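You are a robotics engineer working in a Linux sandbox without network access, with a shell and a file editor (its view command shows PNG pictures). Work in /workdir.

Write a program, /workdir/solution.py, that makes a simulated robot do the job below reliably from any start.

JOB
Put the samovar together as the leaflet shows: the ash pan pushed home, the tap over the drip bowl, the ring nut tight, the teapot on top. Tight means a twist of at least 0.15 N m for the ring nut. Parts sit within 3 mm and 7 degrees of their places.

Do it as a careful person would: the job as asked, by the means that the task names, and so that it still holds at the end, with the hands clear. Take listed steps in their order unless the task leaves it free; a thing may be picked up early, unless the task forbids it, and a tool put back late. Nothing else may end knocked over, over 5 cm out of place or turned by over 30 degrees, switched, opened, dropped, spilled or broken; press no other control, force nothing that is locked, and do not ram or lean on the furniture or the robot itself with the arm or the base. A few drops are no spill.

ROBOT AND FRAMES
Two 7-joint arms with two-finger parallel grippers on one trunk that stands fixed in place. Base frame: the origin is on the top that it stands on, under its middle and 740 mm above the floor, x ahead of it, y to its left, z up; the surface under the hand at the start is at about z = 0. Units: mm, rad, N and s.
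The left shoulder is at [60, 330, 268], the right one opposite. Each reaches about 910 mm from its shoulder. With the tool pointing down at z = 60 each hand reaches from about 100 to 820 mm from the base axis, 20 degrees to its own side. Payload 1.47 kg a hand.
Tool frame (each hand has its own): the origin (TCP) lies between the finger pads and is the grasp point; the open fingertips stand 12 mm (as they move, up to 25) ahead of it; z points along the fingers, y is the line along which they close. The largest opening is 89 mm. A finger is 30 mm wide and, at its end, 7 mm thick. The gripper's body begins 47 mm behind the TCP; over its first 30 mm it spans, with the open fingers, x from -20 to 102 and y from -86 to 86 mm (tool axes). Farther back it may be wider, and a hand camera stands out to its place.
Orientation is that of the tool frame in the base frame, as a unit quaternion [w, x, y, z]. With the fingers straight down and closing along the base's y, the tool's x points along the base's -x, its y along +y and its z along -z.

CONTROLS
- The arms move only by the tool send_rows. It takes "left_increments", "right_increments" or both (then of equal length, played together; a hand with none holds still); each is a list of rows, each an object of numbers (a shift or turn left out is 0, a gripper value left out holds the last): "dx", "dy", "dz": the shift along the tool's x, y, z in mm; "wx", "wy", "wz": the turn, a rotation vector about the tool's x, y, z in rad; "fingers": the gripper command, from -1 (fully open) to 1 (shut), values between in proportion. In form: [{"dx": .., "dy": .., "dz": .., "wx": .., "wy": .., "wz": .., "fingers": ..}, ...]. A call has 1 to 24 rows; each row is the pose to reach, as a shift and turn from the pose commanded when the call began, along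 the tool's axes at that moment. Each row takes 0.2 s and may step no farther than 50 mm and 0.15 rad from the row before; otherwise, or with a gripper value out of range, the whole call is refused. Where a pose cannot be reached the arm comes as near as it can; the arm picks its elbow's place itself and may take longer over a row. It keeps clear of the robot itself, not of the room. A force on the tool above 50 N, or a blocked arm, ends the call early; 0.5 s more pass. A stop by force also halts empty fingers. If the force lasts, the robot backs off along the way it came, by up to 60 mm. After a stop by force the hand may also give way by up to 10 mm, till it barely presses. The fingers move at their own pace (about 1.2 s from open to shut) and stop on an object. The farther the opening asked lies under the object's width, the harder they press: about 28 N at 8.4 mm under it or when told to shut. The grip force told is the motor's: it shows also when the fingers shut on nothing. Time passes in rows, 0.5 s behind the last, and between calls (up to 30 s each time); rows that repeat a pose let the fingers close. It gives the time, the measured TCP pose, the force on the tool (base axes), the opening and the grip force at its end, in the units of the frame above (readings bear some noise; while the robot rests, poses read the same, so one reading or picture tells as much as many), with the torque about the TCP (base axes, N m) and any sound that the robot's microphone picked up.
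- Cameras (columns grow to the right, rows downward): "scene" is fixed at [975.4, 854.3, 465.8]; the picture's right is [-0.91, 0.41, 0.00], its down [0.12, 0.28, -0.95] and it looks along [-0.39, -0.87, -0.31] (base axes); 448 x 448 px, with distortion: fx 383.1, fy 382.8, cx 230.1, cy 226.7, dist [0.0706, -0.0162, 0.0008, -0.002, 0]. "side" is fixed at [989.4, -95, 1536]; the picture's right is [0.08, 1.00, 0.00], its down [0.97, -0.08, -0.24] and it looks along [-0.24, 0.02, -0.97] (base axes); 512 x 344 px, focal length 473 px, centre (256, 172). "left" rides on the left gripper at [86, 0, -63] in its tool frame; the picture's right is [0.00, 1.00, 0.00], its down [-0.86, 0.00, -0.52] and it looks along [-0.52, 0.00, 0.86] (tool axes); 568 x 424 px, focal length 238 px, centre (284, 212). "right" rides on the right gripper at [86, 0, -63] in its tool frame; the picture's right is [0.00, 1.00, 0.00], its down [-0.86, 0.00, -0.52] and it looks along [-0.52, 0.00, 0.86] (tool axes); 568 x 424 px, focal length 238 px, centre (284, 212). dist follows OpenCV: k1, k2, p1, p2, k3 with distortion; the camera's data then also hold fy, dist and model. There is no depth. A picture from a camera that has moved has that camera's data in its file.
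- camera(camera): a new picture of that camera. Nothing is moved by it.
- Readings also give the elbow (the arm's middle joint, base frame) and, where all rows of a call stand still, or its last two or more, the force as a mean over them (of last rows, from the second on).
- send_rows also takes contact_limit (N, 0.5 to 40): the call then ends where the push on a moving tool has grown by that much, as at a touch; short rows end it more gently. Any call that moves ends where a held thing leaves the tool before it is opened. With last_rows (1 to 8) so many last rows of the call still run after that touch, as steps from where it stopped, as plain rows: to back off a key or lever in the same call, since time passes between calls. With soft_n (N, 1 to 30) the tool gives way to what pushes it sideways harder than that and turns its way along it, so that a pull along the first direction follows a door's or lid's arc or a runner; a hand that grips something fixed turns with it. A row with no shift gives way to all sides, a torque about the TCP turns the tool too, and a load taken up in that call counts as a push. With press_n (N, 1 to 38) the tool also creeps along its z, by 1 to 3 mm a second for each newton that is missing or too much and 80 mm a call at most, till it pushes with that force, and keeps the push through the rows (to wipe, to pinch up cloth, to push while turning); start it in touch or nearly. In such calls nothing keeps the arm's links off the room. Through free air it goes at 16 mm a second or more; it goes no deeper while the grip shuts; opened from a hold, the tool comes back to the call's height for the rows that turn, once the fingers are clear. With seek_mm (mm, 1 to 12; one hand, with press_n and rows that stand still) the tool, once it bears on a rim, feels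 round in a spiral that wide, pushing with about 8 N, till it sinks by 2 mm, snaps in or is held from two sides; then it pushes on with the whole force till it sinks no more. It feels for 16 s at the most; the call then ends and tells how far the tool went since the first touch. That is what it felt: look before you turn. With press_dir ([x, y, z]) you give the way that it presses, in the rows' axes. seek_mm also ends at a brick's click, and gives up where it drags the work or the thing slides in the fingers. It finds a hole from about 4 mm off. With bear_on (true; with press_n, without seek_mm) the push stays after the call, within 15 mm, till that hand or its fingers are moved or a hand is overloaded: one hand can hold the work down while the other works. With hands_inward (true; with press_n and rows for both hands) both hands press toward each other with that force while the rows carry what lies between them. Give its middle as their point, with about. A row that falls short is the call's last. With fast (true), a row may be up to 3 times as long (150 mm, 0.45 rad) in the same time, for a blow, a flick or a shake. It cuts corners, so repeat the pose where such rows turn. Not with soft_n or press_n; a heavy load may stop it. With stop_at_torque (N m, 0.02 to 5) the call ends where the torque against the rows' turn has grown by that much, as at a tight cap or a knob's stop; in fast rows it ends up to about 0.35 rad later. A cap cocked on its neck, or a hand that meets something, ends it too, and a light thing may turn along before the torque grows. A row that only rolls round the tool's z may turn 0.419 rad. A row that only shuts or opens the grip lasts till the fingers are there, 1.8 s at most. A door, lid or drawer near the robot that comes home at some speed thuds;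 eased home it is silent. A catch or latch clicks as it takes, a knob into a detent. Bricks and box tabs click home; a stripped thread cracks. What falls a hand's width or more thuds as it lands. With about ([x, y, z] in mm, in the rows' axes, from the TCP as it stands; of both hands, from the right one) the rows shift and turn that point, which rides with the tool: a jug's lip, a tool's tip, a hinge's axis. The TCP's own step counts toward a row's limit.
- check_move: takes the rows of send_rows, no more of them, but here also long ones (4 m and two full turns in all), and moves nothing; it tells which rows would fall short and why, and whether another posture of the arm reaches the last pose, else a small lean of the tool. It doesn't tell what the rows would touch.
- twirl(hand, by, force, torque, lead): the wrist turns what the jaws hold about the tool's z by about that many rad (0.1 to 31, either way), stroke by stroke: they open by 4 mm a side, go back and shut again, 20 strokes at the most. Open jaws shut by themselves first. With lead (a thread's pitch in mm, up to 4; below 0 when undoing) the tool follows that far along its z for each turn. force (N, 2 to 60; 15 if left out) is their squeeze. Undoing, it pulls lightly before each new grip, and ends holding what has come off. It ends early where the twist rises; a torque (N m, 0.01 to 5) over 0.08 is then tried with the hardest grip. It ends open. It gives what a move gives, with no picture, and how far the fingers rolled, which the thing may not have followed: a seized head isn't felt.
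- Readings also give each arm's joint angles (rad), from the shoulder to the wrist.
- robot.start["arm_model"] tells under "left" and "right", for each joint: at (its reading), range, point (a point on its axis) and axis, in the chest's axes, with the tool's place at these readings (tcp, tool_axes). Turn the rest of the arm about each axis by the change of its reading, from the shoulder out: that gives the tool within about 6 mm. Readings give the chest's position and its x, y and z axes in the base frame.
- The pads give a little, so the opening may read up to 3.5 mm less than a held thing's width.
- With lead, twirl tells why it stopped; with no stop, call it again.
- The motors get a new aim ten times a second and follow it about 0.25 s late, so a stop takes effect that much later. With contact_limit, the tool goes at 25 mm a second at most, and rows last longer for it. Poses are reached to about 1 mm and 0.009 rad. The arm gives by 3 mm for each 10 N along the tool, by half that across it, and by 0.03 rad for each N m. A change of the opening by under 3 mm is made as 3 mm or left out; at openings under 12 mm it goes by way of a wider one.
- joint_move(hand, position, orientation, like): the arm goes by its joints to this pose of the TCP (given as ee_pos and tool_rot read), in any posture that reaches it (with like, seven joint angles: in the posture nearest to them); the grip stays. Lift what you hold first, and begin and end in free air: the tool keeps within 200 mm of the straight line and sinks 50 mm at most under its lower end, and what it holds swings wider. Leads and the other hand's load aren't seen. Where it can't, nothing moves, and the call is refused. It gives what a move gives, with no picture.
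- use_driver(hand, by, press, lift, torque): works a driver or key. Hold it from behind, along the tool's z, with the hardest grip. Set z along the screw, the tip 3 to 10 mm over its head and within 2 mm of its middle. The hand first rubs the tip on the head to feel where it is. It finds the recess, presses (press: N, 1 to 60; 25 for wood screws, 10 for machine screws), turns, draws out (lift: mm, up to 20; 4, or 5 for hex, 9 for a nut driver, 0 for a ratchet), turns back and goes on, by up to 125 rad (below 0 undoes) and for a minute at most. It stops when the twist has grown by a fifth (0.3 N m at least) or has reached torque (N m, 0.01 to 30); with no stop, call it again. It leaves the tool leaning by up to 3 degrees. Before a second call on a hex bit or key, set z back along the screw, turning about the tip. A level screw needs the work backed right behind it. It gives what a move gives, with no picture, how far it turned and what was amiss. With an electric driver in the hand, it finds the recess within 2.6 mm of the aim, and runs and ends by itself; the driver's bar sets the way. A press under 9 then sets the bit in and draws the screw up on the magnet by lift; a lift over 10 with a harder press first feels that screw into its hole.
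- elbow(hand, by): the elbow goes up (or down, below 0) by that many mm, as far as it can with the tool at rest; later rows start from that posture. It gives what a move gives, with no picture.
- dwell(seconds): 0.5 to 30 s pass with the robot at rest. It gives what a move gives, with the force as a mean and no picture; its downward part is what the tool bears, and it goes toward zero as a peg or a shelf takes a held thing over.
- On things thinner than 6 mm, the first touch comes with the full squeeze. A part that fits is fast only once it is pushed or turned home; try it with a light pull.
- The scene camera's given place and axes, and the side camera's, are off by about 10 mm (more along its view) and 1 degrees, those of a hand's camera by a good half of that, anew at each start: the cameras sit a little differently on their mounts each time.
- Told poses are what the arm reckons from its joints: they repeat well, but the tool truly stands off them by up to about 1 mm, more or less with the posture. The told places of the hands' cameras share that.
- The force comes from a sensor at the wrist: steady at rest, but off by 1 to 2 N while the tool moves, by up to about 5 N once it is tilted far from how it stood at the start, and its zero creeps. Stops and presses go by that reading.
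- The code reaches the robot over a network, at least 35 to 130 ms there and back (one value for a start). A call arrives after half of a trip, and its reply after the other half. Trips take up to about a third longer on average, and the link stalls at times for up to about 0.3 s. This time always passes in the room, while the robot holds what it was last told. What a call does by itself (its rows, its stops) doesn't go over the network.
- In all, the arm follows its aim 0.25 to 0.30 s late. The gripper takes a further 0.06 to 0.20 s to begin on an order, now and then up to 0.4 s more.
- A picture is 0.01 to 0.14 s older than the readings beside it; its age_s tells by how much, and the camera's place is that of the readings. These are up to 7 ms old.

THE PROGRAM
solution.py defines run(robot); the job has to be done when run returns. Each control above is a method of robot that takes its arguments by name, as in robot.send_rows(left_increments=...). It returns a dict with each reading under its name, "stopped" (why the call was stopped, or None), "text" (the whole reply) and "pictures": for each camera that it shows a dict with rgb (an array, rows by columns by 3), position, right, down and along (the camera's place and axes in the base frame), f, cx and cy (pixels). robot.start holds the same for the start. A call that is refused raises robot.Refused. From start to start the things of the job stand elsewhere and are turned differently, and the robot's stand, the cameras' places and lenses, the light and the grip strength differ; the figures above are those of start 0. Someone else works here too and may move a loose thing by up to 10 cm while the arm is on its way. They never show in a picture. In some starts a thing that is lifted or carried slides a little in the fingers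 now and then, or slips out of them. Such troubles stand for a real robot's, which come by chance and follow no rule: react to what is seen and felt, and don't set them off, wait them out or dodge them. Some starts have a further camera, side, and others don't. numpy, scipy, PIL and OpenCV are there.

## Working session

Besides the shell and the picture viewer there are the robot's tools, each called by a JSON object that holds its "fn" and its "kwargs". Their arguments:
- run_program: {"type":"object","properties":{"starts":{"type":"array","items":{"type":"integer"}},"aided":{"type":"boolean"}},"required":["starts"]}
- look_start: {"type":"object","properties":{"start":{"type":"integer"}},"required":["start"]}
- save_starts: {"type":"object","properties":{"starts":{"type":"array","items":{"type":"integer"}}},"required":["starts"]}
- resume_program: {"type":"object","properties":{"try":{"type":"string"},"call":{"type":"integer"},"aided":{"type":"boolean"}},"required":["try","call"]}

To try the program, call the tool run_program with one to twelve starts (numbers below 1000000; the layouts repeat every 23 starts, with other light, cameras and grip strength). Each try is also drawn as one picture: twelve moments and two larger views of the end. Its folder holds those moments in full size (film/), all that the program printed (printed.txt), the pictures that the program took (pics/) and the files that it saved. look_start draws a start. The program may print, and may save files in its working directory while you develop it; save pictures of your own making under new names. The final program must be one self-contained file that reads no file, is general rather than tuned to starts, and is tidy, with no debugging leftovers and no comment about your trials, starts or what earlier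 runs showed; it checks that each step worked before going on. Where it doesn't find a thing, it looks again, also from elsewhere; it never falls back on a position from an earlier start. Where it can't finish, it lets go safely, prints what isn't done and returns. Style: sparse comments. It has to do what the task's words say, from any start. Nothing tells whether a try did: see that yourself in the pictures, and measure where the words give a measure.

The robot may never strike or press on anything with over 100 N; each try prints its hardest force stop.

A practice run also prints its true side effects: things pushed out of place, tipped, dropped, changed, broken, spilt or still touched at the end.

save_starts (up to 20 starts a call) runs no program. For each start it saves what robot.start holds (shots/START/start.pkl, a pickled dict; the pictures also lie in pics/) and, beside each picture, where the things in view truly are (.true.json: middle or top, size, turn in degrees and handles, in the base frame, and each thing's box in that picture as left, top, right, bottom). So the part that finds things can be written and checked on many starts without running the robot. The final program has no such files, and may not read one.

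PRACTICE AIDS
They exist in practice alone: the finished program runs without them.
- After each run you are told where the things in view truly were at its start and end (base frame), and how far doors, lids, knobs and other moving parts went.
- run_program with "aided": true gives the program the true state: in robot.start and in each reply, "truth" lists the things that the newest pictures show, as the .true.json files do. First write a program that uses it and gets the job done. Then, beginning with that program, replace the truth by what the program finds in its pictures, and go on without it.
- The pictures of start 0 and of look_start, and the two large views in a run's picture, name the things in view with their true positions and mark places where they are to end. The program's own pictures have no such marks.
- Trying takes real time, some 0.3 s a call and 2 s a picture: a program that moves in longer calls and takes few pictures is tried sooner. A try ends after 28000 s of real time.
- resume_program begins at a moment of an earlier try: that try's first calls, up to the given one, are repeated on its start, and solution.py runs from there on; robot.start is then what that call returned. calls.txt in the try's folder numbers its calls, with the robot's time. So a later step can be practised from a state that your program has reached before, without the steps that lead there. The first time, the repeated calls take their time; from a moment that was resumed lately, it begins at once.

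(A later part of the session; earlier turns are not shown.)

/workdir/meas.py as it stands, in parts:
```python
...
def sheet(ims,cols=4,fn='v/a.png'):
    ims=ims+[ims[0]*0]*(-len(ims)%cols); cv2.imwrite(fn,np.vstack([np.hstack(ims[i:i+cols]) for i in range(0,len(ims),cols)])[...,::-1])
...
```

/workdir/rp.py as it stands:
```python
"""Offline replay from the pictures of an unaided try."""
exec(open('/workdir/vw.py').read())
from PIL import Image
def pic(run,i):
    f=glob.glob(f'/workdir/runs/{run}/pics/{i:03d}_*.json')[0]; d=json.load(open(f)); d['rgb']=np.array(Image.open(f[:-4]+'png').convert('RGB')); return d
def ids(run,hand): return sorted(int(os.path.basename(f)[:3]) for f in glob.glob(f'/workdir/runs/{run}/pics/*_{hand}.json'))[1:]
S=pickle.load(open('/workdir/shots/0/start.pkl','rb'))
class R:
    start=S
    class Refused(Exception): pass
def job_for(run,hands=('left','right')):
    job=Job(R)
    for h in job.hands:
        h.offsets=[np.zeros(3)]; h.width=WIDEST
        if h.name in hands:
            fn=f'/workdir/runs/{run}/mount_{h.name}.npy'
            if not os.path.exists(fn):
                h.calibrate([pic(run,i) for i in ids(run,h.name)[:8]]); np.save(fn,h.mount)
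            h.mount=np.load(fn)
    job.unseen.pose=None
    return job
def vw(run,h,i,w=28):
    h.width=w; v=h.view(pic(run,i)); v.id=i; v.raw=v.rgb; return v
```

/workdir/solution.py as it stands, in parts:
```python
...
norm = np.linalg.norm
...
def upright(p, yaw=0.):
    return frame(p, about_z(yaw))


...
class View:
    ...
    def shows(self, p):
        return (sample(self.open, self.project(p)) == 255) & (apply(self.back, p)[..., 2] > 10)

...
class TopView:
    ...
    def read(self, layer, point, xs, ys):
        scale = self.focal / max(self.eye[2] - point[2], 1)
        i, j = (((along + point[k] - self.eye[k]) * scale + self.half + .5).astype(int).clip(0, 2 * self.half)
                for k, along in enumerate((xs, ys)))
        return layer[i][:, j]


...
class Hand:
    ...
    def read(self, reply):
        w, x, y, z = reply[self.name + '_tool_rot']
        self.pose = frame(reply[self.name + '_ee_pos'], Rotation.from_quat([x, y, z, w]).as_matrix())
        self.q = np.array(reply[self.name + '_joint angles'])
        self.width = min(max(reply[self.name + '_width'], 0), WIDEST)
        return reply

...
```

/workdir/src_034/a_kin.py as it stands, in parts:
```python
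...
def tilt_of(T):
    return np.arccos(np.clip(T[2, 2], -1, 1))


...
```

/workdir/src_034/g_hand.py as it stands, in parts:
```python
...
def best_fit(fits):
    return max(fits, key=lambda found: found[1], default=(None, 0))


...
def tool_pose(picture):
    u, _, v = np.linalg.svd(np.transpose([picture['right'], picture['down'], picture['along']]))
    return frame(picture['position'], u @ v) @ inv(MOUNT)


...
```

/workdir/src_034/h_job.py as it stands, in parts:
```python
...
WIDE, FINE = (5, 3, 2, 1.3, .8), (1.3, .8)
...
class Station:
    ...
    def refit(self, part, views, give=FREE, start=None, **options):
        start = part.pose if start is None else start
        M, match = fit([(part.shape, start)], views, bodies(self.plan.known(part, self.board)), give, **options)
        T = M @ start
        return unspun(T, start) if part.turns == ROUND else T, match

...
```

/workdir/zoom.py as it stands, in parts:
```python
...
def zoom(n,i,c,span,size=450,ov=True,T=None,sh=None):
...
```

View /workdir/v/m1.png

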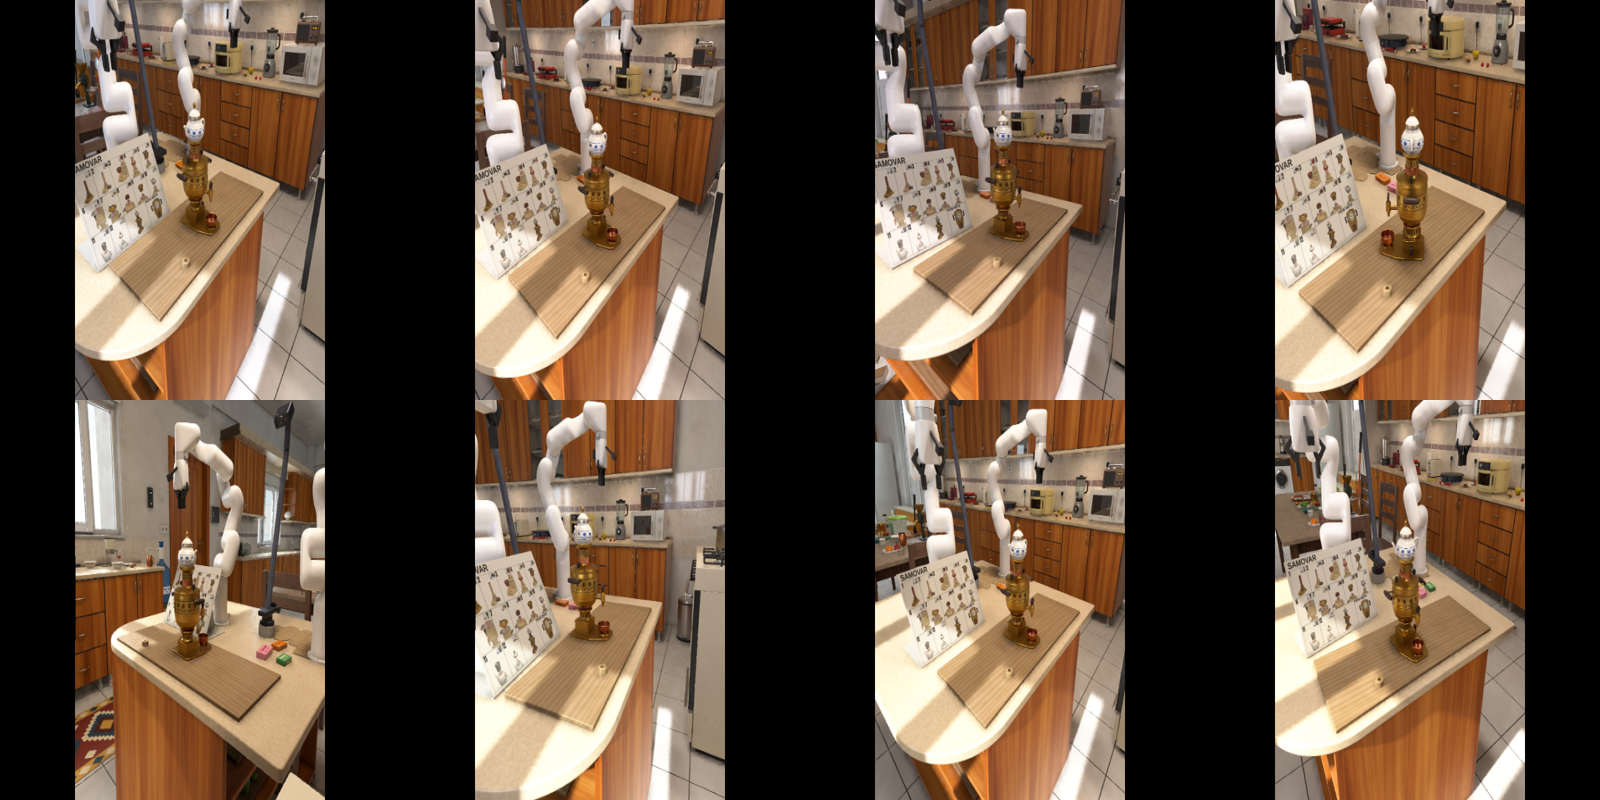

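{"fn": "run_program", "kwargs": {"starts": [11017,11018,11019,11020,11021,11022,11023,11024]}}

```text
start 11017: the program ran to its end; ended at 847 s after 440 calls; force stops 0; side effects: none; picture: runs/035_start11017/film.png
truly, at the start (base frame, mm): samovar base middle [592.0, -75.0, 140.0], turned 90.0 degrees; ash pan middle [595.0, 86.0, 29.0], turned 90.0 degrees; drip bowl middle [730.0, 218.0, 28.0], turned -70.0 degrees; sealing ring middle [747.0, -180.0, 16.0], turned 61.0 degrees; samovar tank middle [513.0, -290.0, 71.0], turned 90.0 degrees; tap key middle [705.0, -465.0, 38.0], turned -162.0 degrees; tank lid middle [433.0, 291.0, 27.0], turned 81.0 degrees; samovar crown middle [511.0, -458.0, 32.0], turned 16.0 degrees; small teapot middle [432.0, 124.0, 45.0], turned -89.0 degrees; tea infuser middle [735.0, 129.0, 35.0], turned 125.0 degrees; teapot lid middle [621.0, 184.0, 34.0], turned -75.0 degrees; ring nut middle [756.0, -412.0, 18.0], turned -93.0 degrees; samovar leaflet middle [284.0, -315.0, 133.0], turned 95.0 degrees; turkish delight box middle [286.0, 210.0, 11.0], turned -174.0 degrees; dried mint box middle [280.0, 310.0, 9.0], turned 175.0 degrees; samovar board middle [580.0, -75.0, 14.0], turned 90.0 degrees
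truly, at the end (base frame, mm): samovar base middle [593.0, -75.0, 140.0], turned 90.0 degrees; ash pan middle [550.0, -55.0, 37.0], turned 90.0 degrees; drip bowl middle [654.0, -76.0, 36.0], turned -115.0 degrees; sealing ring middle [551.0, -76.0, 96.0], turned 76.0 degrees; samovar tank middle [572.0, -75.0, 159.0], turned 90.0 degrees; tap key middle [650.0, -75.0, 149.0], turned -89.0 degrees; tank lid middle [551.0, -75.0, 227.0], turned -90.0 degrees; samovar crown middle [550.0, -74.0, 272.0], turned 62.0 degrees; small teapot middle [550.0, -75.0, 317.0], turned 87.0 degrees; tea infuser middle [551.0, -75.0, 337.0], turned 92.0 degrees; teapot lid middle [552.0, -74.0, 375.0], turned -92.0 degrees; ring nut middle [550.0, -75.0, 243.0], turned -79.0 degrees

start 11018: the program ran to its end; ended at 934 s after 477 calls; force stops 0; side effects: none; picture: runs/035_start11018/film.png
truly, at the start (base frame, mm): samovar base middle [592.0, -125.0, 140.0], turned 90.0 degrees; ash pan middle [727.0, 178.0, 29.0], turned -56.0 degrees; drip bowl middle [757.0, -174.0, 24.0], turned -94.0 degrees; sealing ring middle [690.0, -260.0, 16.0], turned 90.0 degrees; samovar tank middle [513.0, -340.0, 71.0], turned 90.0 degrees; tap key middle [662.0, -328.0, 38.0], turned 8.0 degrees; tank lid middle [453.0, 240.0, 27.0], turned -147.0 degrees; samovar crown middle [488.0, -528.0, 32.0], turned 24.0 degrees; small teapot middle [429.0, -27.0, 45.0], turned -93.0 degrees; tea infuser middle [580.0, 34.0, 35.0], turned 3.0 degrees; teapot lid middle [661.0, 1.0, 34.0], turned -17.0 degrees; ring nut middle [663.0, -490.0, 21.0], turned -52.0 degrees; samovar leaflet middle [259.0, -346.0, 133.0], turned 85.0 degrees; turkish delight box middle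 [286.0, 160.0, 11.0], turned -174.0 degrees; dried mint box middle [280.0, 260.0, 9.0], turned 175.0 degrees; fruit leather pack middle [155.0, 180.0, 9.0], turned 172.0 degrees
truly, at the end (base frame, mm): samovar base middle [593.0, -125.0, 140.0], turned 90.0 degrees; ash pan middle [551.0, -105.0, 37.0], turned 90.0 degrees; drip bowl middle [654.0, -125.0, 36.0], turned -4.0 degrees; sealing ring middle [550.0, -125.0, 96.0], turned 74.0 degrees; samovar tank middle [573.0, -125.0, 159.0], turned 90.0 degrees; tap key middle [651.0, -125.0, 149.0], turned 89.0 degrees; tank lid middle [551.0, -125.0, 227.0], turned -90.0 degrees; samovar crown middle [550.0, -124.0, 272.0], turned 69.0 degrees; small teapot middle [550.0, -125.0, 317.0], turned 90.0 degrees; tea infuser middle [550.0, -126.0, 337.0], turned -27.0 degrees; teapot lid middle [550.0, -126.0, 375.0], turned 13.0 degrees; ring nut middle [550.0, -125.0, 243.0], turned -6.0 degrees

start 11019: the program ran to its end; ended at 1173 s after 596 calls; force stops 0; side effects: none; picture: runs/035_start11019/film.png
truly, at the start (base frame, mm): samovar base middle [643.0, -25.0, 140.0], turned 90.0 degrees; ash pan middle [686.0, 109.0, 29.0], turned -174.0 degrees; drip bowl middle [808.0, 73.0, 23.0], turned 170.0 degrees; sealing ring middle [475.0, 10.0, 16.0], turned -103.0 degrees; samovar tank middle [612.0, -226.0, 71.0], turned 113.0 degrees; tap key middle [771.0, -57.0, 38.0], turned 41.0 degrees; tank lid middle [540.0, 330.0, 27.0], turned 90.0 degrees; samovar crown middle [647.0, -555.0, 20.0], turned 109.0 degrees; small teapot middle [530.0, 161.0, 45.0], turned 90.0 degrees; tea infuser middle [669.0, 301.0, 35.0], turned -65.0 degrees; teapot lid middle [812.0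, 293.0, 28.0], turned -62.0 degrees; ring nut middle [694.0, -345.0, 21.0], turned -95.0 degrees; turkish delight box middle [336.0, 260.0, 11.0], turned -174.0 degrees; samovar leaflet middle [556.0, -287.0, 108.0], turned 139.0 degrees; fruit leather pack middle [205.0, 280.0, 9.0], turned 172.0 degrees; dried mint box middle [330.0, 360.0, 9.0], turned 175.0 degrees
truly, at the end (base frame, mm): samovar base middle [643.0, -25.0, 140.0], turned 90.0 degrees; ash pan middle [601.0, -4.0, 37.0], turned 90.0 degrees; drip bowl middle [705.0, -25.0, 36.0], turned 83.0 degrees; sealing ring middle [601.0, -25.0, 96.0], turned -108.0 degrees; samovar tank middle [623.0, -25.0, 159.0], turned 91.0 degrees; tap key middle [700.0, -24.0, 149.0], turned 87.0 degrees; tank lid middle [600.0, -26.0, 227.0], turned 91.0 degrees; samovar crown middle [601.0, -25.0, 272.0], turned 157.0 degrees; small teapot middle [600.0, -24.0, 317.0], turned 90.0 degrees; tea infuser middle [600.0, -25.0, 337.0], turned -156.0 degrees; teapot lid middle [601.0, -26.0, 375.0], turned -90.0 degrees; ring nut middle [600.0, -25.0, 243.0], turned -62.0 degrees
In doubt: the tap key sits a little off its place.

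start 11020: the program ran to its end; ended at 847 s after 422 calls; force stops 0; side effects: none; picture: runs/035_start11020/film.png
truly, at the start (base frame, mm): samovar base middle [594.0, -135.0, 140.0], turned 90.0 degrees; ash pan middle [605.0, 6.0, 29.0], turned 104.0 degrees; drip bowl middle [738.0, 43.0, 28.0], turned 66.0 degrees; sealing ring middle [671.0, -268.0, 16.0], turned 11.0 degrees; samovar tank middle [514.0, -350.0, 71.0], turned 90.0 degrees; tap key middle [726.0, -115.0, 38.0], turned -66.0 degrees; tank lid middle [489.0, 268.0, 27.0], turned 69.0 degrees; samovar crown middle [535.0, -603.0, 20.0], turned -71.0 degrees; small teapot middle [482.0, 51.0, 45.0], turned 90.0 degrees; tea infuser middle [653.0, 202.0, 35.0], turned 6.0 degrees; teapot lid middle [761.0, 208.0, 28.0], turned 161.0 degrees; ring nut middle [741.0, -421.0, 21.0], turned 66.0 degrees; turkish delight box middle [286.0, 160.0, 11.0], turned -174.0 degrees; dried mint box middle [280.0, 260.0, 9.0], turned 175.0 degrees; fruit leather pack middle [155.0, 180.0, 9.0], turned 172.0 degrees; samovar leaflet middle [255.0, -368.0, 133.0], turned 95.0 degrees
truly, at the end (base frame, mm): samovar base middle [594.0, -135.0, 140.0], turned 90.0 degrees; ash pan middle [552.0, -115.0, 37.0], turned 90.0 degrees; drip bowl middle [656.0, -135.0, 36.0], turned 171.0 degrees; sealing ring middle [551.0, -136.0, 96.0], turned 13.0 degrees; samovar tank middle [574.0, -134.0, 159.0], turned 90.0 degrees; tap key middle [651.0, -134.0, 149.0], turned -91.0 degrees; tank lid middle [552.0, -134.0, 227.0], turned -89.0 degrees; samovar crown middle [552.0, -135.0, 272.0], turned 31.0 degrees; small teapot middle [552.0, -134.0, 317.0], turned 90.0 degrees;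 tea infuser middle [553.0, -135.0, 337.0], turned 51.0 degrees; teapot lid middle [553.0, -136.0, 375.0], turned 118.0 degrees; ring nut middle [552.0, -135.0, 243.0], turned 108.0 degrees; samovar leaflet middle [255.0, -368.0, 133.0], turned 95.0 degrees

start 11021: the program ran to its end; ended at 871 s after 441 calls; force stops 0; side effects: none; picture: runs/035_start11021/film.png
truly, at the start (base frame, mm): samovar base middle [543.0, -75.0, 140.0], turned 90.0 degrees; ash pan middle [535.0, 139.0, 29.0], turned -89.0 degrees; drip bowl middle [376.0, -15.0, 28.0], turned 86.0 degrees; sealing ring middle [681.0, -307.0, 16.0], turned 29.0 degrees; samovar tank middle [463.0, -290.0, 71.0], turned 90.0 degrees; tap key middle [688.0, -36.0, 38.0], turned -59.0 degrees; tank lid middle [416.0, 309.0, 27.0], turned -33.0 degrees; samovar crown middle [459.0, -503.0, 32.0], turned 62.0 degrees; small teapot middle [430.0, 111.0, 45.0], turned 90.0 degrees; tea infuser middle [602.0, 312.0, 35.0], turned 163.0 degrees; teapot lid middle [686.0, 176.0, 34.0], turned 117.0 degrees; ring nut middle [647.0, -423.0, 21.0], turned 168.0 degrees; turkish delight box middle [236.0, 210.0, 11.0], turned -174.0 degrees; dried mint box middle [230.0, 310.0, 9.0], turned 175.0 degrees; samovar leaflet middle [235.0, -322.0, 133.0], turned 87.0 degrees; samovar board middle [530.0, -75.0, 14.0], turned 90.0 degrees
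truly, at the end (base frame, mm): samovar base middle [542.0, -75.0, 140.0], turned 90.0 degrees; ash pan middle [499.0, -55.0, 37.0], turned 90.0 degrees; drip bowl middle [604.0, -75.0, 36.0], turned -138.0 degrees; sealing ring middle [500.0, -75.0, 96.0], turned 78.0 degrees; samovar tank middle [522.0, -75.0, 159.0], turned 91.0 degrees; tap key middle [599.0, -74.0, 149.0], turned -90.0 degrees; tank lid middle [500.0, -74.0, 227.0], turned -89.0 degrees; samovar crown middle [500.0, -74.0, 272.0], turned 120.0 degrees; small teapot middle [500.0, -73.0, 317.0], turned 88.0 degrees; tea infuser middle [499.0, -75.0, 337.0], turned 152.0 degrees; teapot lid middle [500.0, -74.0, 375.0], turned 86.0 degrees; ring nut middle [500.0, -75.0, 243.0], turned -148.0 degrees
truly, parts that move: big cooker oven dial turns from 0 (shut) to 260 (open) degrees: 0 at the start, 0 to 0 on the way, 0 at the end

start 11022: the program ran to its end; ended at 2194 s after 553 calls; force stops 0; side effects: none; picture: runs/035_start11022/film.png
truly, at the start (base frame, mm): samovar base middle [592.0, 175.0, 140.0], turned 90.0 degrees; ash pan middle [610.0, 336.0, 29.0], turned -29.0 degrees; drip bowl middle [756.0, 251.0, 24.0], turned -7.0 degrees; sealing ring middle [741.0, -77.0, 16.0], turned 58.0 degrees; samovar tank middle [513.0, -40.0, 71.0], turned 90.0 degrees; tap key middle [664.0, -15.0, 38.0], turned -176.0 degrees; tank lid middle [455.0, 545.0, 27.0], turned -77.0 degrees; samovar crown middle [519.0, -223.0, 32.0], turned 58.0 degrees; small teapot middle [480.0, 361.0, 45.0], turned 90.0 degrees; tea infuser middle [728.0, 455.0, 35.0], turned 27.0 degrees; teapot lid middle [716.0, 571.0, 34.0], turned -30.0 degrees; ring nut middle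 [700.0, -215.0, 21.0], turned 136.0 degrees; samovar leaflet middle [236.0, -51.0, 133.0], turned 98.0 degrees; turkish delight box middle [286.0, 460.0, 11.0], turned -174.0 degrees; fruit leather pack middle [155.0, 480.0, 9.0], turned 172.0 degrees; dried mint box middle [280.0, 560.0, 9.0], turned 175.0 degrees
truly, at the end (base frame, mm): samovar base middle [591.0, 174.0, 140.0], turned 89.0 degrees; ash pan middle [549.0, 194.0, 37.0], turned 89.0 degrees; drip bowl middle [653.0, 173.0, 36.0], turned -97.0 degrees; sealing ring middle [548.0, 174.0, 96.0], turned 149.0 degrees; samovar tank middle [571.0, 172.0, 159.0], turned 85.0 degrees; tap key middle [648.0, 166.0, 149.0], turned -91.0 degrees; tank lid middle [549.0, 174.0, 227.0], turned -93.0 degrees; samovar crown middle [456.0, -213.0, 32.0], turned 30.0 degrees; small teapot middle [480.0, 361.0, 45.0], turned 90.0 degrees; tea infuser middle [728.0, 455.0, 35.0], turned 27.0 degrees; teapot lid middle [716.0, 571.0, 34.0], turned -30.0 degrees; ring nut middle [548.0, 175.0, 243.0], turned 89.0 degrees
Stopped: the ring nut will not get tight. Not done: ring nut, crown, teapot, infuser, teapot lid.

start 11023: the program ran to its end; ended at 852 s after 440 calls; force stops 0; side effects: none; picture: runs/035_start11023/film.png
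truly, at the start (base frame, mm): samovar base middle [593.0, -118.0, 140.0], turned 90.0 degrees; ash pan middle [726.0, 198.0, 29.0], turned -88.0 degrees; drip bowl middle [655.0, 27.0, 28.0], turned 113.0 degrees; sealing ring middle [738.0, -178.0, 16.0], turned -179.0 degrees; samovar tank middle [513.0, -333.0, 71.0], turned 90.0 degrees; tap key middle [633.0, -415.0, 38.0], turned -154.0 degrees; tank lid middle [493.0, 266.0, 27.0], turned -56.0 degrees; samovar crown middle [596.0, -523.0, 32.0], turned -76.0 degrees; small teapot middle [423.0, 40.0, 45.0], turned 163.0 degrees; tea infuser middle [568.0, 112.0, 35.0], turned 1.0 degrees; teapot lid middle [663.0, 294.0, 34.0], turned -1.0 degrees; ring nut middle [757.0, -465.0, 18.0], turned 103.0 degrees; samovar leaflet middle [226.0, -349.0, 133.0], turned 91.0 degrees; turkish delight box middle [286.0, 160.0, 11.0], turned -174.0 degrees; dried mint box middle [280.0, 260.0, 9.0], turned 175.0 degrees
truly, at the end (base frame, mm): samovar base middle [593.0, -118.0, 140.0], turned 90.0 degrees; ash pan middle [550.0, -99.0, 37.0], turned 90.0 degrees; drip bowl middle [656.0, -118.0, 36.0], turned -127.0 degrees; sealing ring middle [551.0, -118.0, 96.0], turned -166.0 degrees; samovar tank middle [574.0, -118.0, 159.0], turned 91.0 degrees; tap key middle [652.0, -116.0, 149.0], turned -89.0 degrees; tank lid middle [551.0, -118.0, 227.0], turned -89.0 degrees; samovar crown middle [551.0, -118.0, 272.0], turned -47.0 degrees; small teapot middle [551.0, -118.0, 317.0], turned 91.0 degrees; tea infuser middle [551.0, -118.0, 337.0], turned -13.0 degrees; teapot lid middle [552.0, -118.0, 375.0], turned -116.0 degrees; ring nut middle [551.0, -118.0, 243.0], turned 147.0 degrees

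start 11024: the program ran to its end; ended at 1221 s after 649 calls; force stops 0; side effects: none; picture: runs/035_start11024/film.png
truly, at the start (base frame, mm): samovar base middle [593.0, -125.0, 140.0], turned 90.0 degrees; ash pan middle [595.0, 37.0, 29.0], turned 90.0 degrees; drip bowl middle [755.0, 29.0, 24.0], turned -117.0 degrees; sealing ring middle [749.0, -219.0, 15.0], turned 51.0 degrees; samovar tank middle [513.0, -340.0, 71.0], turned 90.0 degrees; tap key middle [468.0, -188.0, 38.0], turned -144.0 degrees; tank lid middle [546.0, 274.0, 27.0], turned -159.0 degrees; samovar crown middle [479.0, -527.0, 32.0], turned 30.0 degrees; small teapot middle [480.0, 61.0, 45.0], turned 90.0 degrees; tea infuser middle [707.0, 135.0, 35.0], turned 18.0 degrees; teapot lid middle [676.0, 292.0, 34.0], turned -163.0 degrees; ring nut middle [686.0, -469.0, 21.0], turned 176.0 degrees; samovar leaflet middle [253.0, -379.0, 133.0], turned 80.0 degrees; samovar board middle [580.0, -125.0, 14.0], turned 90.0 degrees; turkish delight box middle [286.0, 160.0, 11.0], turned -174.0 degrees; dried mint box middle [280.0, 260.0, 9.0], turned 175.0 degrees
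truly, at the end (base frame, mm): samovar base middle [593.0, -125.0, 140.0], turned 90.0 degrees; ash pan middle [551.0, -105.0, 37.0], turned 90.0 degrees; drip bowl middle [654.0, -125.0, 36.0], turned 175.0 degrees; sealing ring middle [550.0, -124.0, 96.0], turned 46.0 degrees; samovar tank middle [573.0, -125.0, 159.0], turned 89.0 degrees; tap key middle [651.0, -126.0, 149.0], turned -90.0 degrees; tank lid middle [550.0, -124.0, 227.0], turned -91.0 degrees; samovar crown middle [550.0, -124.0, 272.0], turned 85.0 degrees; small teapot middle [550.0, -122.0, 317.0], turned 90.0 degrees; tea infuser middle [550.0, -124.0, 337.0], turned 49.0 degrees; teapot lid middle [550.0, -125.0, 375.0], turned 77.0 degrees; ring nut middle [550.0, -125.0, 243.0], turned -142.0 degrees; samovar leaflet middle [253.0, -379.0, 133.0], turned 80.0 degrees
truly, parts that move: big cooker oven dial turns from 0 (shut) to 260 (open) degrees: 0 at the start, 0 to 0 on the way, 0 at the end
```

```bash
cd /workdir; for d in runs/034* runs/035*; do echo $d $(stat -c %y $d/film.png | cut -c12-19) $(stat -c %y $d/solution.py | cut -c12-19) $(stat -c %y $d/pics/000_left.png | cut -c12-19); done; grep -n twirl runs/035_start11022/calls.txt | head -3; awk '/twirl/{f=1} f' runs/035_start11022/calls.txt | head -90 | paste - - - -; grep -c twirl runs/03[345]*/calls.txt
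```

```text
runs/034_start11027 00:00:00 15:56:41 00:00:00
runs/034_start9032 00:00:00 15:56:41 00:00:00
runs/034_start9033 00:00:00 15:57:15 00:00:00
runs/034_start9034 00:00:00 15:57:18 00:00:00
runs/034_start9035 00:00:00 15:56:42 00:00:00
runs/034_start9036 00:00:00 15:56:41 00:00:00
runs/034_start9037 00:00:00 15:57:20 00:00:00
runs/034_start9038 00:00:00 15:57:20 00:00:00
runs/035_start11017 00:00:00 16:56:20 00:00:00
runs/035_start11018 00:00:00 16:56:19 00:00:00
runs/035_start11019 00:00:00 16:56:45 00:00:00
runs/035_start11020 00:00:00 16:56:20 00:00:00
runs/035_start11021 00:00:00 16:56:42 00:00:00
runs/035_start11022 00:00:00 16:56:44 00:00:00
runs/035_start11023 00:00:00 16:56:20 00:00:00
runs/035_start11024 00:00:00 16:56:43 00:00:00
435:435 843.5 s twirl
436:436 894.5 s twirl
437:437 936.3 s twirl
435 843.5 s twirl	436 894.5 s twirl	437 936.3 s twirl	438 978.1 s twirl
439 990.0 s twirl	440 991.3 s send_rows	441 994.3 s send_rows	442 995.8 s send_rows
443 1008.9 s twirl	444 1010.3 s send_rows	445 1013.3 s send_rows	446 1014.7 s send_rows
447 1015.9 s send_rows	448 1017.5 s send_rows	449 1018.9 s send_rows	450 1020.5 s joint_move
451 1021.4 s send_rows	452 1021.5 s camera	453 1025.4 s send_rows	454 1027.0 s send_rows
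455 1077.3 s twirl	456 1128.5 s twirl	457 1170.4 s twirl	458 1229.7 s twirl
459 1241.8 s twirl	460 1243.1 s send_rows	461 1246.1 s send_rows	462 1247.5 s send_rows
463 1261.1 s twirl	464 1262.3 s send_rows	465 1265.3 s send_rows	466 1266.7 s send_rows
467 1267.9 s send_rows	468 1269.5 s send_rows	469 1270.9 s send_rows	470 1272.4 s joint_move
471 1273.4 s send_rows	472 1273.5 s camera	473 1277.4 s send_rows	474 1279.0 s send_rows
475 1329.2 s twirl	476 1379.9 s twirl	477 1421.5 s twirl	478 1473.9 s twirl
479 1485.8 s twirl	480 1487.1 s send_rows	481 1490.1 s send_rows	482 1491.5 s send_rows
483 1504.3 s twirl	484 1505.5 s send_rows	485 1508.5 s send_rows	486 1509.9 s send_rows
487 1511.1 s send_rows	488 1512.7 s send_rows	489 1514.1 s send_rows	490 1515.7 s send_rows
491 1517.3 s joint_move	492 1518.7 s send_rows	493 1518.7 s camera	494 1520.3 s joint_move
495 1520.4 s camera	496 1524.5 s joint_move	497 1524.5 s camera	498 1526.9 s joint_move
499 1527.0 s camera	500 1529.8 s joint_move	501 1529.9 s camera	502 1532.8 s joint_move
503 1532.8 s camera	504 1534.3 s joint_move	505 1534.4 s camera	506 1536.4 s joint_move
507 1536.5 s camera	508 1536.8 s camera	509 1539.0 s joint_move	510 1540.7 s joint_move
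511 1540.8 s camera	512 1544.9 s joint_move	513 1545.0 s camera	514 1547.4 s joint_move
515 1547.5 s camera	516 1549.7 s joint_move	517 1549.7 s camera	518 1553.4 s joint_move
519 1553.5 s camera	520 1555.0 s joint_move	521 1555.1 s camera	522 1557.0 s joint_move
523 1557.0 s camera	524 1579.8 s joint_move		
runs/033_start9024/calls.txt:2
runs/033_start9025/calls.txt:2
runs/033_start9026/calls.txt:0
runs/033_start9027/calls.txt:2
runs/033_start9028/calls.txt:2
runs/033_start9029/calls.txt:2
runs/033_start9030/calls.txt:2
runs/033_start9031/calls.txt:2
runs/034_start11027/calls.txt:2
runs/034_start9032/calls.txt:2
runs/034_start9033/calls.txt:2
runs/034_start9034/calls.txt:2
runs/034_start9035/calls.txt:2
runs/034_start9036/calls.txt:2
runs/034_start9037/calls.txt:2
runs/034_start9038/calls.txt:2
runs/035_start11017/calls.txt:2
runs/035_start11018/calls.txt:2
runs/035_start11019/calls.txt:2
runs/035_start11020/calls.txt:2
runs/035_start11021/calls.txt:2
runs/035_start11022/calls.txt:30
runs/035_start11023/calls.txt:2
runs/035_start11024/calls.txt:2
```

View /workdir/runs/035_start11022/film.png

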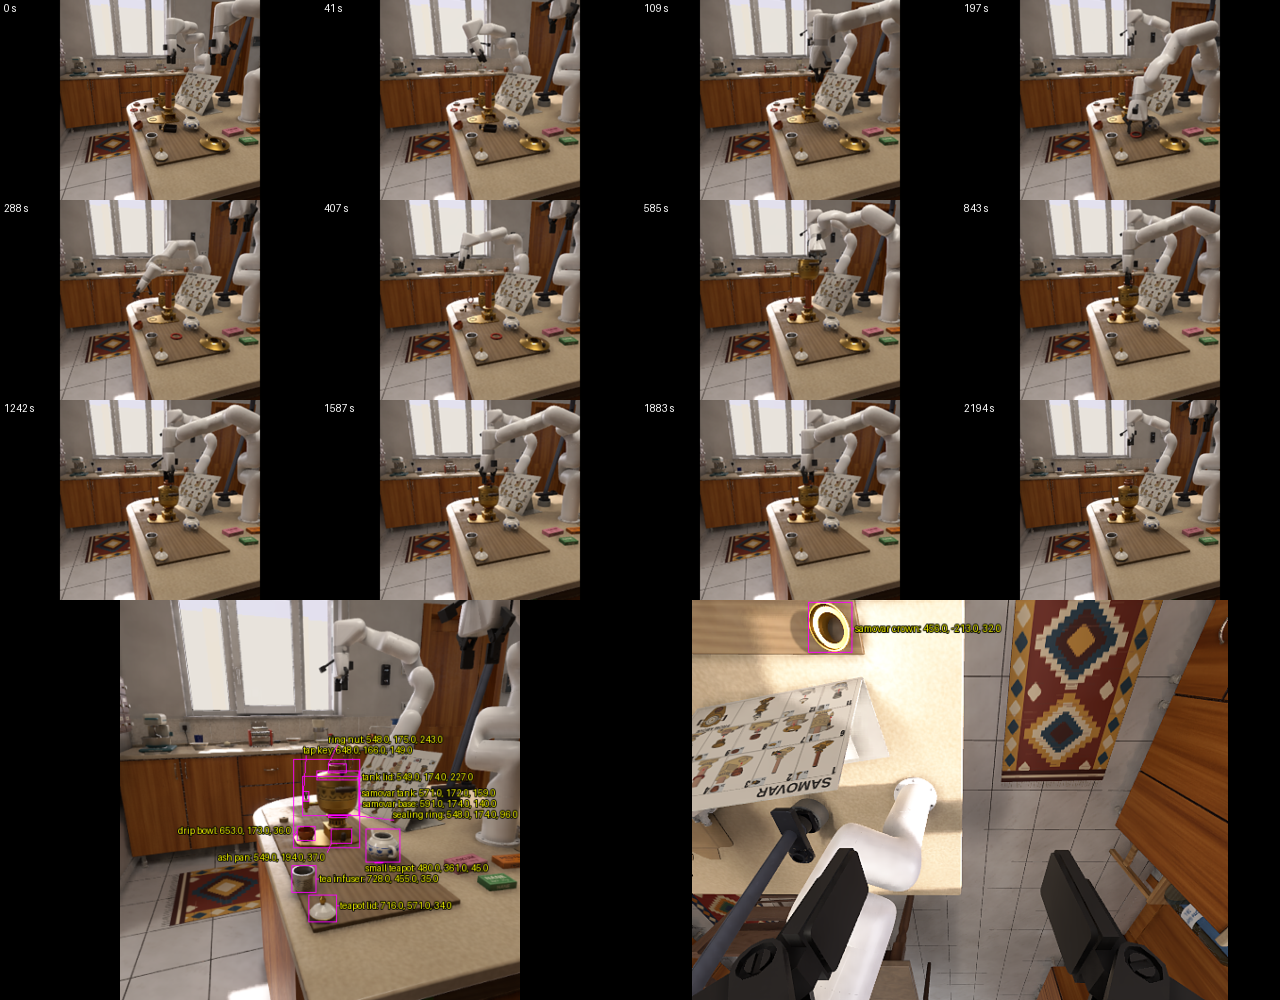

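```bash
cd /workdir; grep -h -B1 -A1 "TEXT" runs/032_start10013/log.txt runs/032_start10014/log.txt | cut -c1-420 | head -30; echo; grep -h "twirl\|stop_at_torque" runs/0[23]*/log.txt | sed -E 's/.*w [0-9.]+ [0-9.-]+ +//' | sed -E 's/[0-9.]+/N/g' | sort | uniq -c
```

```text
614s#306    r twirl  {'by': 12, 'force': 20, 'torque': 0.25, 'lead': 3} at [ 549.3 -125.4  264.4] F [-0.5  0.1  0.4] w 70.0 0.0   
614s#306     TEXT [-0.01, -0.06, 0.0] 0]] | fingers rolled: 12.008 | strokes: 5
650s#307    r twirl  {'by': 12, 'force': 20, 'torque': 0.25, 'lead': 3} at [ 549.4 -124.9  261.9] F [-0.7  0.4  0.1] w 70.4 0.0  the twist at the wrist rose to the torque asked for 
650s#307     TEXT [-0.05, -0.11, 0.0] 0]] | fingers rolled: 6.283 | strokes: 4 | stopped: the twist at the wrist rose to the torque asked for
652s#308    r send_ [0 0 0]  at [ 549.5 -124.9  262. ] F [-0.6  0.5  0.3] w 55.6 23.8   
652s#309    r send_ [0 0 0] {'stop_at_torque': 0.2} at [ 549.4 -124.8  261.9] F [-0.7  1.1  0.3] w 55.6 23.9  stopped in row 2 (right hand): the torque grew by the amount asked; the commanded pose is now the measured one 
652s#309     TEXT [-0.06, -0.14, -0.14] 0]] | stopped in row 2 (right hand): the torque grew by the amount asked; the commanded pose is now the measured one
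654s#310    r send_ [0 0 0]  at [ 549.4 -124.8  261.9] F [-0.5  0.5  0.3] w 63.2 0.1   
--
610s#299    r twirl  {'by': 12, 'force': 20, 'torque': 0.25, 'lead': 3} at [ 550.5 -176.1  263.2] F [0.4 0.8 0.3] w 68.8 0.1   
610s#299     TEXT [-0.13, 0.04, 0.01] 0]] | fingers rolled: 12.008 | strokes: 5
647s#300    r twirl  {'by': 12, 'force': 20, 'torque': 0.25, 'lead': 3} at [ 550.4 -176.9  260.8] F [0.9 0.4 0.6] w 68.8 0.0  the twist at the wrist rose to the torque asked for 
647s#300     TEXT [-0.05, 0.12, 0.01] 0]] | fingers rolled: 6.266 | strokes: 4 | stopped: the twist at the wrist rose to the torque asked for
649s#301    r send_ [0 0 0]  at [ 550.5 -176.9  260.8] F [1.2 0.5 0.5] w 54.0 23.6   
650s#302    r send_ [0 0 0] {'stop_at_torque': 0.2} at [ 550.5 -176.7  260.8] F [1.  1.6 0.7] w 54.0 24.0  stopped in row 2 (right hand): the torque grew by the amount asked; the commanded pose is now the measured one 
650s#302     TEXT [-0.11, 0.17, -0.2] 0]] | stopped in row 2 (right hand): the torque grew by the amount asked; the commanded pose is now the measured one
651s#303    r send_ [0 0 0]  at [ 550.5 -176.7  260.7] F [0.9 0.7 0.2] w 63.6 0.0   

     38 
      6 stopped in row N (left hand): the torque grew by the amount asked; the commanded pose is now the measured one 
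     32 stopped in row N (right hand): the torque grew by the amount asked; the commanded pose is now the measured one 
     38 the twist at the wrist rose to the torque asked for 
```

```bash
cd /workdir; export OMP_NUM_THREADS=1 OPENBLAS_NUM_THREADS=1; sed -n 395,436p runs/035_start11022/calls.txt | paste - - - -; cat > t9.py <<'EOF'
exec(open('/workdir/rp.py').read())
run='035_start11022'; job=job_for(run)
L=sorted([(i,0) for i in ids(run,'left')]+[(i,1) for i in ids(run,'right')]); print(L[-45:])
ims=[]
for i,k in L:
    if i>440:
        v=vw(run,job.hands[k],i,70); c=np.array([550,175,243.])
        if norm(v.eye-c)<260 and v.shows(c[None])[0]: ims.append(zoom(v,c,130,[(job.nut.shape,upright([550,175,234]))],360,6))
sheet(ims[:15],5)
EOF
python3 t9.py; ls -d runs/* | cut -d/ -f2 | cut -d_ -f1 | uniq -c | tr '\n' ' '; for r in $(ls -d runs/* | cut -d/ -f2 | cut -d_ -f1 | uniq); do echo $r $(stat -c %y runs/${r}_*/solution.py 2>/dev/null | cut -c12-16 | sort | uniq -c | tr -s ' \n' ' '); done
```

```text
395 729.0 s send_rows	396 730.4 s send_rows	397 732.3 s joint_move	398 732.4 s camera
399 734.7 s joint_move	400 734.7 s camera	401 739.0 s joint_move	402 742.0 s joint_move
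403 742.1 s camera	404 744.5 s joint_move	405 744.6 s camera	406 749.9 s joint_move
407 751.1 s joint_move	408 752.5 s send_rows	409 752.6 s camera	410 756.0 s send_rows
411 758.2 s send_rows	412 759.8 s send_rows	413 761.4 s send_rows	414 763.0 s send_rows
415 763.1 s camera	416 765.7 s joint_move	417 766.6 s joint_move	418 767.6 s send_rows
419 767.7 s camera	420 769.6 s send_rows	421 769.7 s camera	422 771.4 s send_rows
423 774.0 s send_rows	424 775.9 s send_rows	425 777.1 s send_rows	426 778.7 s send_rows
427 780.1 s send_rows	428 782.9 s joint_move	429 784.3 s joint_move	430 786.0 s joint_move
431 787.9 s send_rows	432 787.9 s camera	433 791.8 s send_rows	434 793.2 s send_rows
435 843.5 s twirl	436 894.5 s twirl		
[(377, 0), (379, 0), (382, 0), (384, 0), (387, 0), (394, 0), (398, 0), (400, 0), (408, 0), (411, 0), (414, 0), (416, 0), (419, 0), (425, 0), (429, 0), (431, 0), (440, 0), (442, 0), (445, 1), (447, 1), (451, 1), (458, 1), (462, 1), (464, 1), (475, 0), (498, 0), (521, 0), (545, 0), (547, 0), (549, 0), (551, 0), (553, 0), (555, 0), (557, 0), (559, 0), (560, 1), (563, 1), (565, 1), (567, 1), (569, 1), (571, 1), (573, 1), (575, 1), (579, 0), (597, 0)]
      1 003       1 004       4 005       2 006       3 007       3 008      10 009      12 010       1 011       1 012       1 013       1 014       3 015       8 016       8 017       2 018       8 020       8 021       8 022       1 023       4 024       4 025       1 026       1 027       1 028       1 029       8 030       8 031       8 032       8 033       8 034       8 035 003 1 09:04
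004 1 09:07
005 4 09:24
006 2 10:12
007 3 10:48
008 3 10:51
009 4 11:44 6 11:45
010 4 12:23 4 12:24 4 12:25
011 1 17:22
012 1 17:44
013 1 18:17
014 1 19:06
015 3 21:01
016 8 22:16
017 4 23:35 4 23:36
018 1 00:52 1 00:53
020 4 01:29 4 01:30
021 4 03:13 4 03:14
022 4 05:27 4 05:28
023 1 07:41
024 4 09:26
025 4 09:33
026
027 1 10:42
028 1 10:54
029 1 11:02
030 4 11:19 4 11:20
031 8 12:36
032 4 13:33 4 13:34
033 8 14:49
034 4 15:56 4 15:57
035 8 16:56
```

View /workdir/v/a.png

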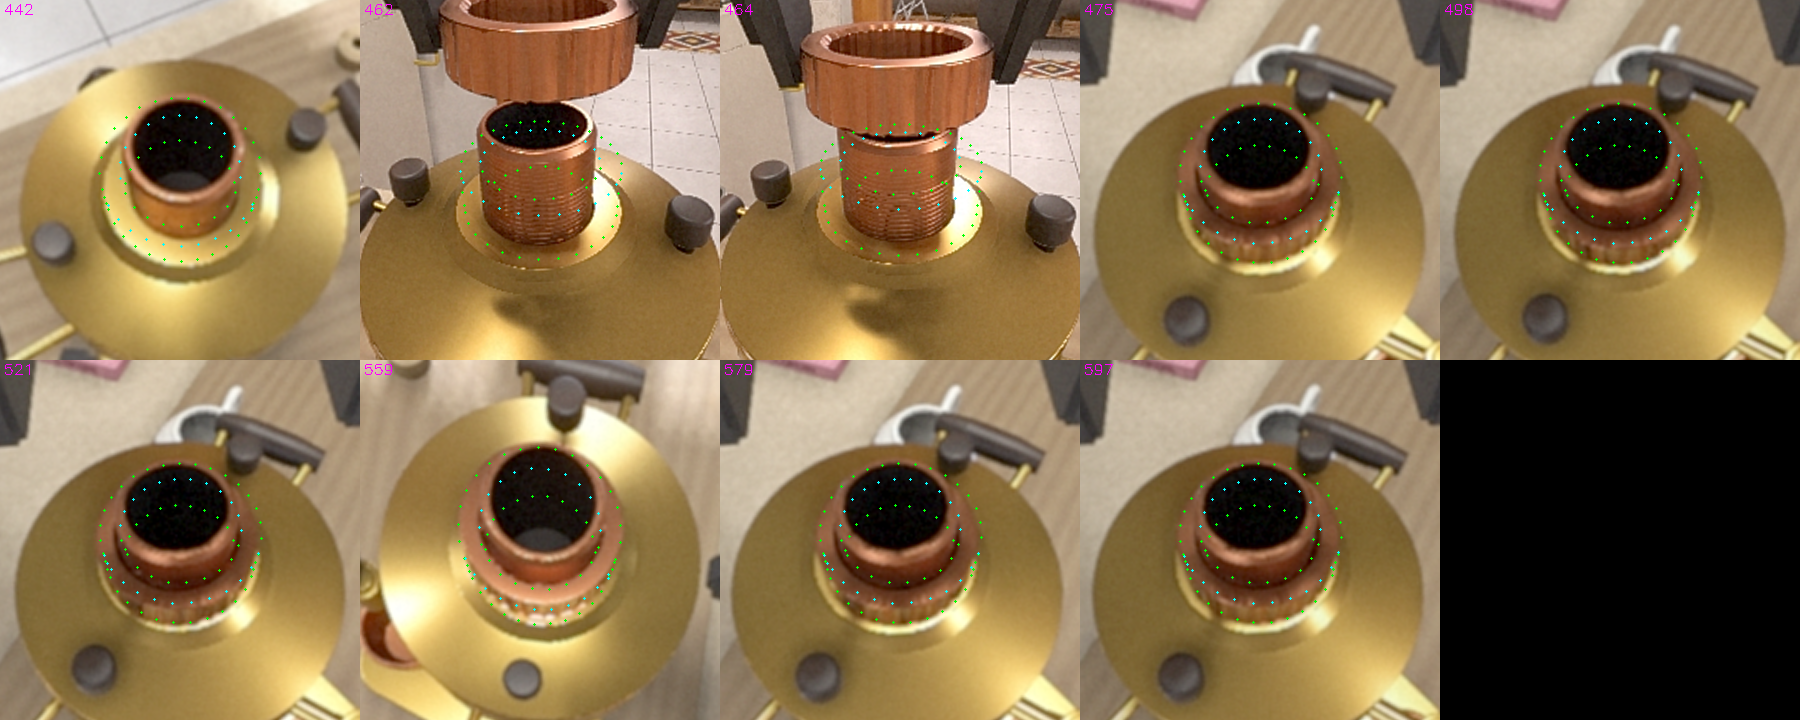

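```bash
cd /workdir; export OMP_NUM_THREADS=1 OPENBLAS_NUM_THREADS=1; for s in 10013 10016; do awk '/mount ring nut/{f=1} f&&/feed/{g=1} g{print} g&&/twirl/{exit}' runs/032_start$s/log.txt | cut -c1-230; echo; done; grep -h -A14 "tighten ring nut" runs/0[123]*/log.txt | grep "sight" | wc -l; cat > t10.py <<'EOF'
exec(open('/workdir/rp.py').read())
run='035_start11022'; job=job_for(run); nut=job.nut
for i,k,z in ((462,1,288),(464,1,274),(475,0,234),(475,0,242),(498,0,234),(597,0,234)):
    h=job.hands[k]; v=vw(run,h,i,55 if k else 67); job.base.pose=None
    T,m=best_fit(job.refit(nut,[v],(2,2,3,.1,.1,.1),upright([550,175,z+d]),blurs=WIDE) for d in (-3,0,3))
    P=tool_pose(pic(run,i)); print(i,'m %.2f'%m,T[:3,3],'tilt %.1f'%np.degrees(tilt_of(T)),'tool',P[:3,3],P[:3,2].round(2).tolist())
EOF
python3 t10.py
```

```text
554s#294 feed right (real 1997 cpu 295)
557s#295    r send_ [-0.9  0.2  5.5] {'contact_limit': 5} at [ 548.6 -125.3  299.3] F [-0.6  0.5 -0.7] w 56.0 24.4   
559s#296    r send_ [-3.  -0.  11.6] {'contact_limit': 5, 'soft_n': 1.5} at [ 549.  -125.3  287.2] F [-0.8  0.6 -0.5] w 56.0 24.5   
561s#297    r send_ [-7.1 -0.1 26.9] {'contact_limit': 6, 'soft_n': 1.5} at [ 548.7 -125.1  269.4] F [-0.4  0.3  1. ] w 55.6 23.5  stopped in row 3 (right hand): the force on the tool changed by as much as was asked; the commanded
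562s#298    r send_ [0 0 0]  at [ 548.8 -125.1  269.4] F [-0.5  0.4  0.7] w 65.2 0.0   
564s#299    r send_ [ -0.  -0. -25.]  at [ 543.3 -128.6  293.8] F [-0.4  0.8  0.7] w 65.2 0.1   
565s#300    r send_ [  0.   0. -45.]  at [ 533.  -133.9  337.3] F [-0.7  0.6  0.2] w 65.2 0.0   
565s#300 tighten ring nut (real 2021 cpu 295)
567s#301    r joint   at [ 550.2 -125.3  336.2] F [-0.4  0.3  0.5] w 65.2 0.1  qerr 0.09  
568s#302    r send_ [0 0 0]  at [ 550.3 -125.2  336.3] F [-0.3  0.3  0.3] w 68.4 0.0   
568s#303    sight m=0.59 [-0.2 -0.2  0. ] yaw 0.4 err [-0.8  0.9  0. ] tilt 0.1/0 yaw 1.8
572s#304    r send_ [ 0.2 -0.7 69.8] {'contact_limit': 6} at [ 549.9 -124.8  267.1] F [-0.4  0.1  0.1] w 68.4 0.0   
573s#305    r send_ [0 0 0]  at [ 549.4 -124.6  267.3] F [-0.9  0.3  0.7] w 55.6 18.4   
614s#306    r twirl  {'by': 12, 'force': 20, 'torque': 0.25, 'lead': 3} at [ 549.3 -125.4  264.4] F [-0.5  0.1  0.4] w 70.0 0.0   

501s#261 feed right (real 1831 cpu 264)
503s#262    r send_ [ 0.2 -0.4  5.1] {'contact_limit': 5} at [ 499.  -174.7  297.1] F [ 0.2  0.2 -1.5] w 54.9 28.4   
506s#263    r send_ [ 0.2 -0.  12. ] {'contact_limit': 5, 'soft_n': 1.5} at [ 499.  -174.8  284.8] F [ 0.   0.1 -1.5] w 54.9 27.7   
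507s#264    r send_ [ 0.4 -0.1 27.7] {'contact_limit': 6, 'soft_n': 1.5} at [ 500.2 -174.9  266.4] F [-0.5  0.3 -0.2] w 54.3 28.3  stopped in row 4 (right hand): the force on the tool changed by as much as was asked; the commanded
509s#265    r send_ [0 0 0]  at [ 500.3 -174.9  266.4] F [ 0.   0.3 -0.3] w 66.1 0.1   
510s#266    r send_ [  0.   0. -25.]  at [ 500.3 -174.7  291.2] F [ 0.3  0.4 -0.5] w 66.1 0.1   
512s#267    r send_ [  0.   0. -45.]  at [ 500.2 -174.1  336.3] F [ 0.2  0.  -0.5] w 66.1 0.1   
512s#267 tighten ring nut (real 1859 cpu 264)
513s#268    r joint   at [ 500.5 -174.1  337.1] F [ 0.4  0.5 -0.6] w 66.1 0.0  qerr 0.13  
514s#269    r send_ [0 0 0]  at [ 500.5 -174.1  336.9] F [ 0.6  0.3 -0.7] w 66.1 0.1   
514s#270    sight m=0.52 [-0.1  1.   0. ] yaw -0.0 err [-1.   1.2 -0. ] tilt 0.0/0 yaw -0.4
518s#271    r send_ [-0.3 -0.3 70.4] {'contact_limit': 6} at [ 499.8 -174.6  266.2] F [-0.5  0.  -0.5] w 66.1 0.2   
520s#272    r send_ [0 0 0]  at [ 500.  -174.5  266.3] F [-0.3  0.2 -0.3] w 56.0 16.7   
562s#273    r twirl  {'by': 12, 'force': 20, 'torque': 0.25, 'lead': 3} at [ 500.  -175.   261.8] F [ 0.1  0.4 -0.7] w 70.3 0.1   

59
462 m 0.69 [550.6 175.7 288.3] tilt 1.1 tool [545.8 174.8 319.7] [0.5, 0.13, -0.85]
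464 m 0.65 [549.  175.9 275.7] tilt 0.1 tool [544.6 174.8 307.3] [0.49, 0.14, -0.86]
475 m 0.51 [549.3 174.4 233. ] tilt 1.0 tool [549.6 174.2 337. ] [-0.0, -0.0, -1.0]
475 m 0.48 [549.4 174.1 233.7] tilt 1.2 tool [549.6 174.2 337. ] [-0.0, -0.0, -1.0]
498 m 0.49 [549.4 174.8 232.2] tilt 5.2 tool [549.5 173.8 336.9] [0.0, -0.0, -1.0]
597 m 0.51 [548.8 174.5 232.8] tilt 5.3 tool [549.8 173.9 337.3] [0.0, -0.0, -1.0]
```

```bash
cd /workdir; for r in 009 010 015 016 023 030 032; do echo -n "$r: "; for f in runs/${r}_*/log.txt; do grep "(real" $f | tail -1 | sed -E 's/^([0-9]+)s#.*real ([0-9]+).*/\1s=\2/' | tr '\n' ' '; done; echo; done; grep -h "fingers rolled" runs/0*/log.txt | grep stopped | sed -E 's/.*rolled: ([0-9.]+).*/\1/' | sort -n | awk '{a[NR]=$1} END{print NR, a[1], a[2], a[int(NR/2)], a[NR-1], a[NR]}'; grep -c twirl runs/0[123]*/calls.txt | cut -d: -f2 | sort | uniq -c
```

```text
009: 0s=0 0s=0 0s=0 0s=0 0s=0 0s=0 0s=0 0s=0 0s=0 0s=0 
010: 1398s=15139 652s=11426 1419s=15110 1334s=15076 1439s=15702 858s=13689 1195s=14982 911s=13702 1530s=16063 616s=13096 1324s=14861 1328s=15421 
015: 833s=3334 944s=3111 716s=2906 
016: 725s=2451 1059s=3534 851s=3006 873s=3077 750s=2434 970s=3631 410s=1423 827s=2647 
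023: 1224s=3568 
030: 901s=2672 918s=2882 808s=2422 882s=2816 897s=2801 1034s=2950 911s=2945 1403s=3889 
032: 877s=3007 879s=3058 944s=3290 878s=3059 927s=3221 910s=2877 998s=3192 1018s=3447 
59 6.074 6.074 6.737 7.261 7.261
     29 0
     89 2
      1 30
```

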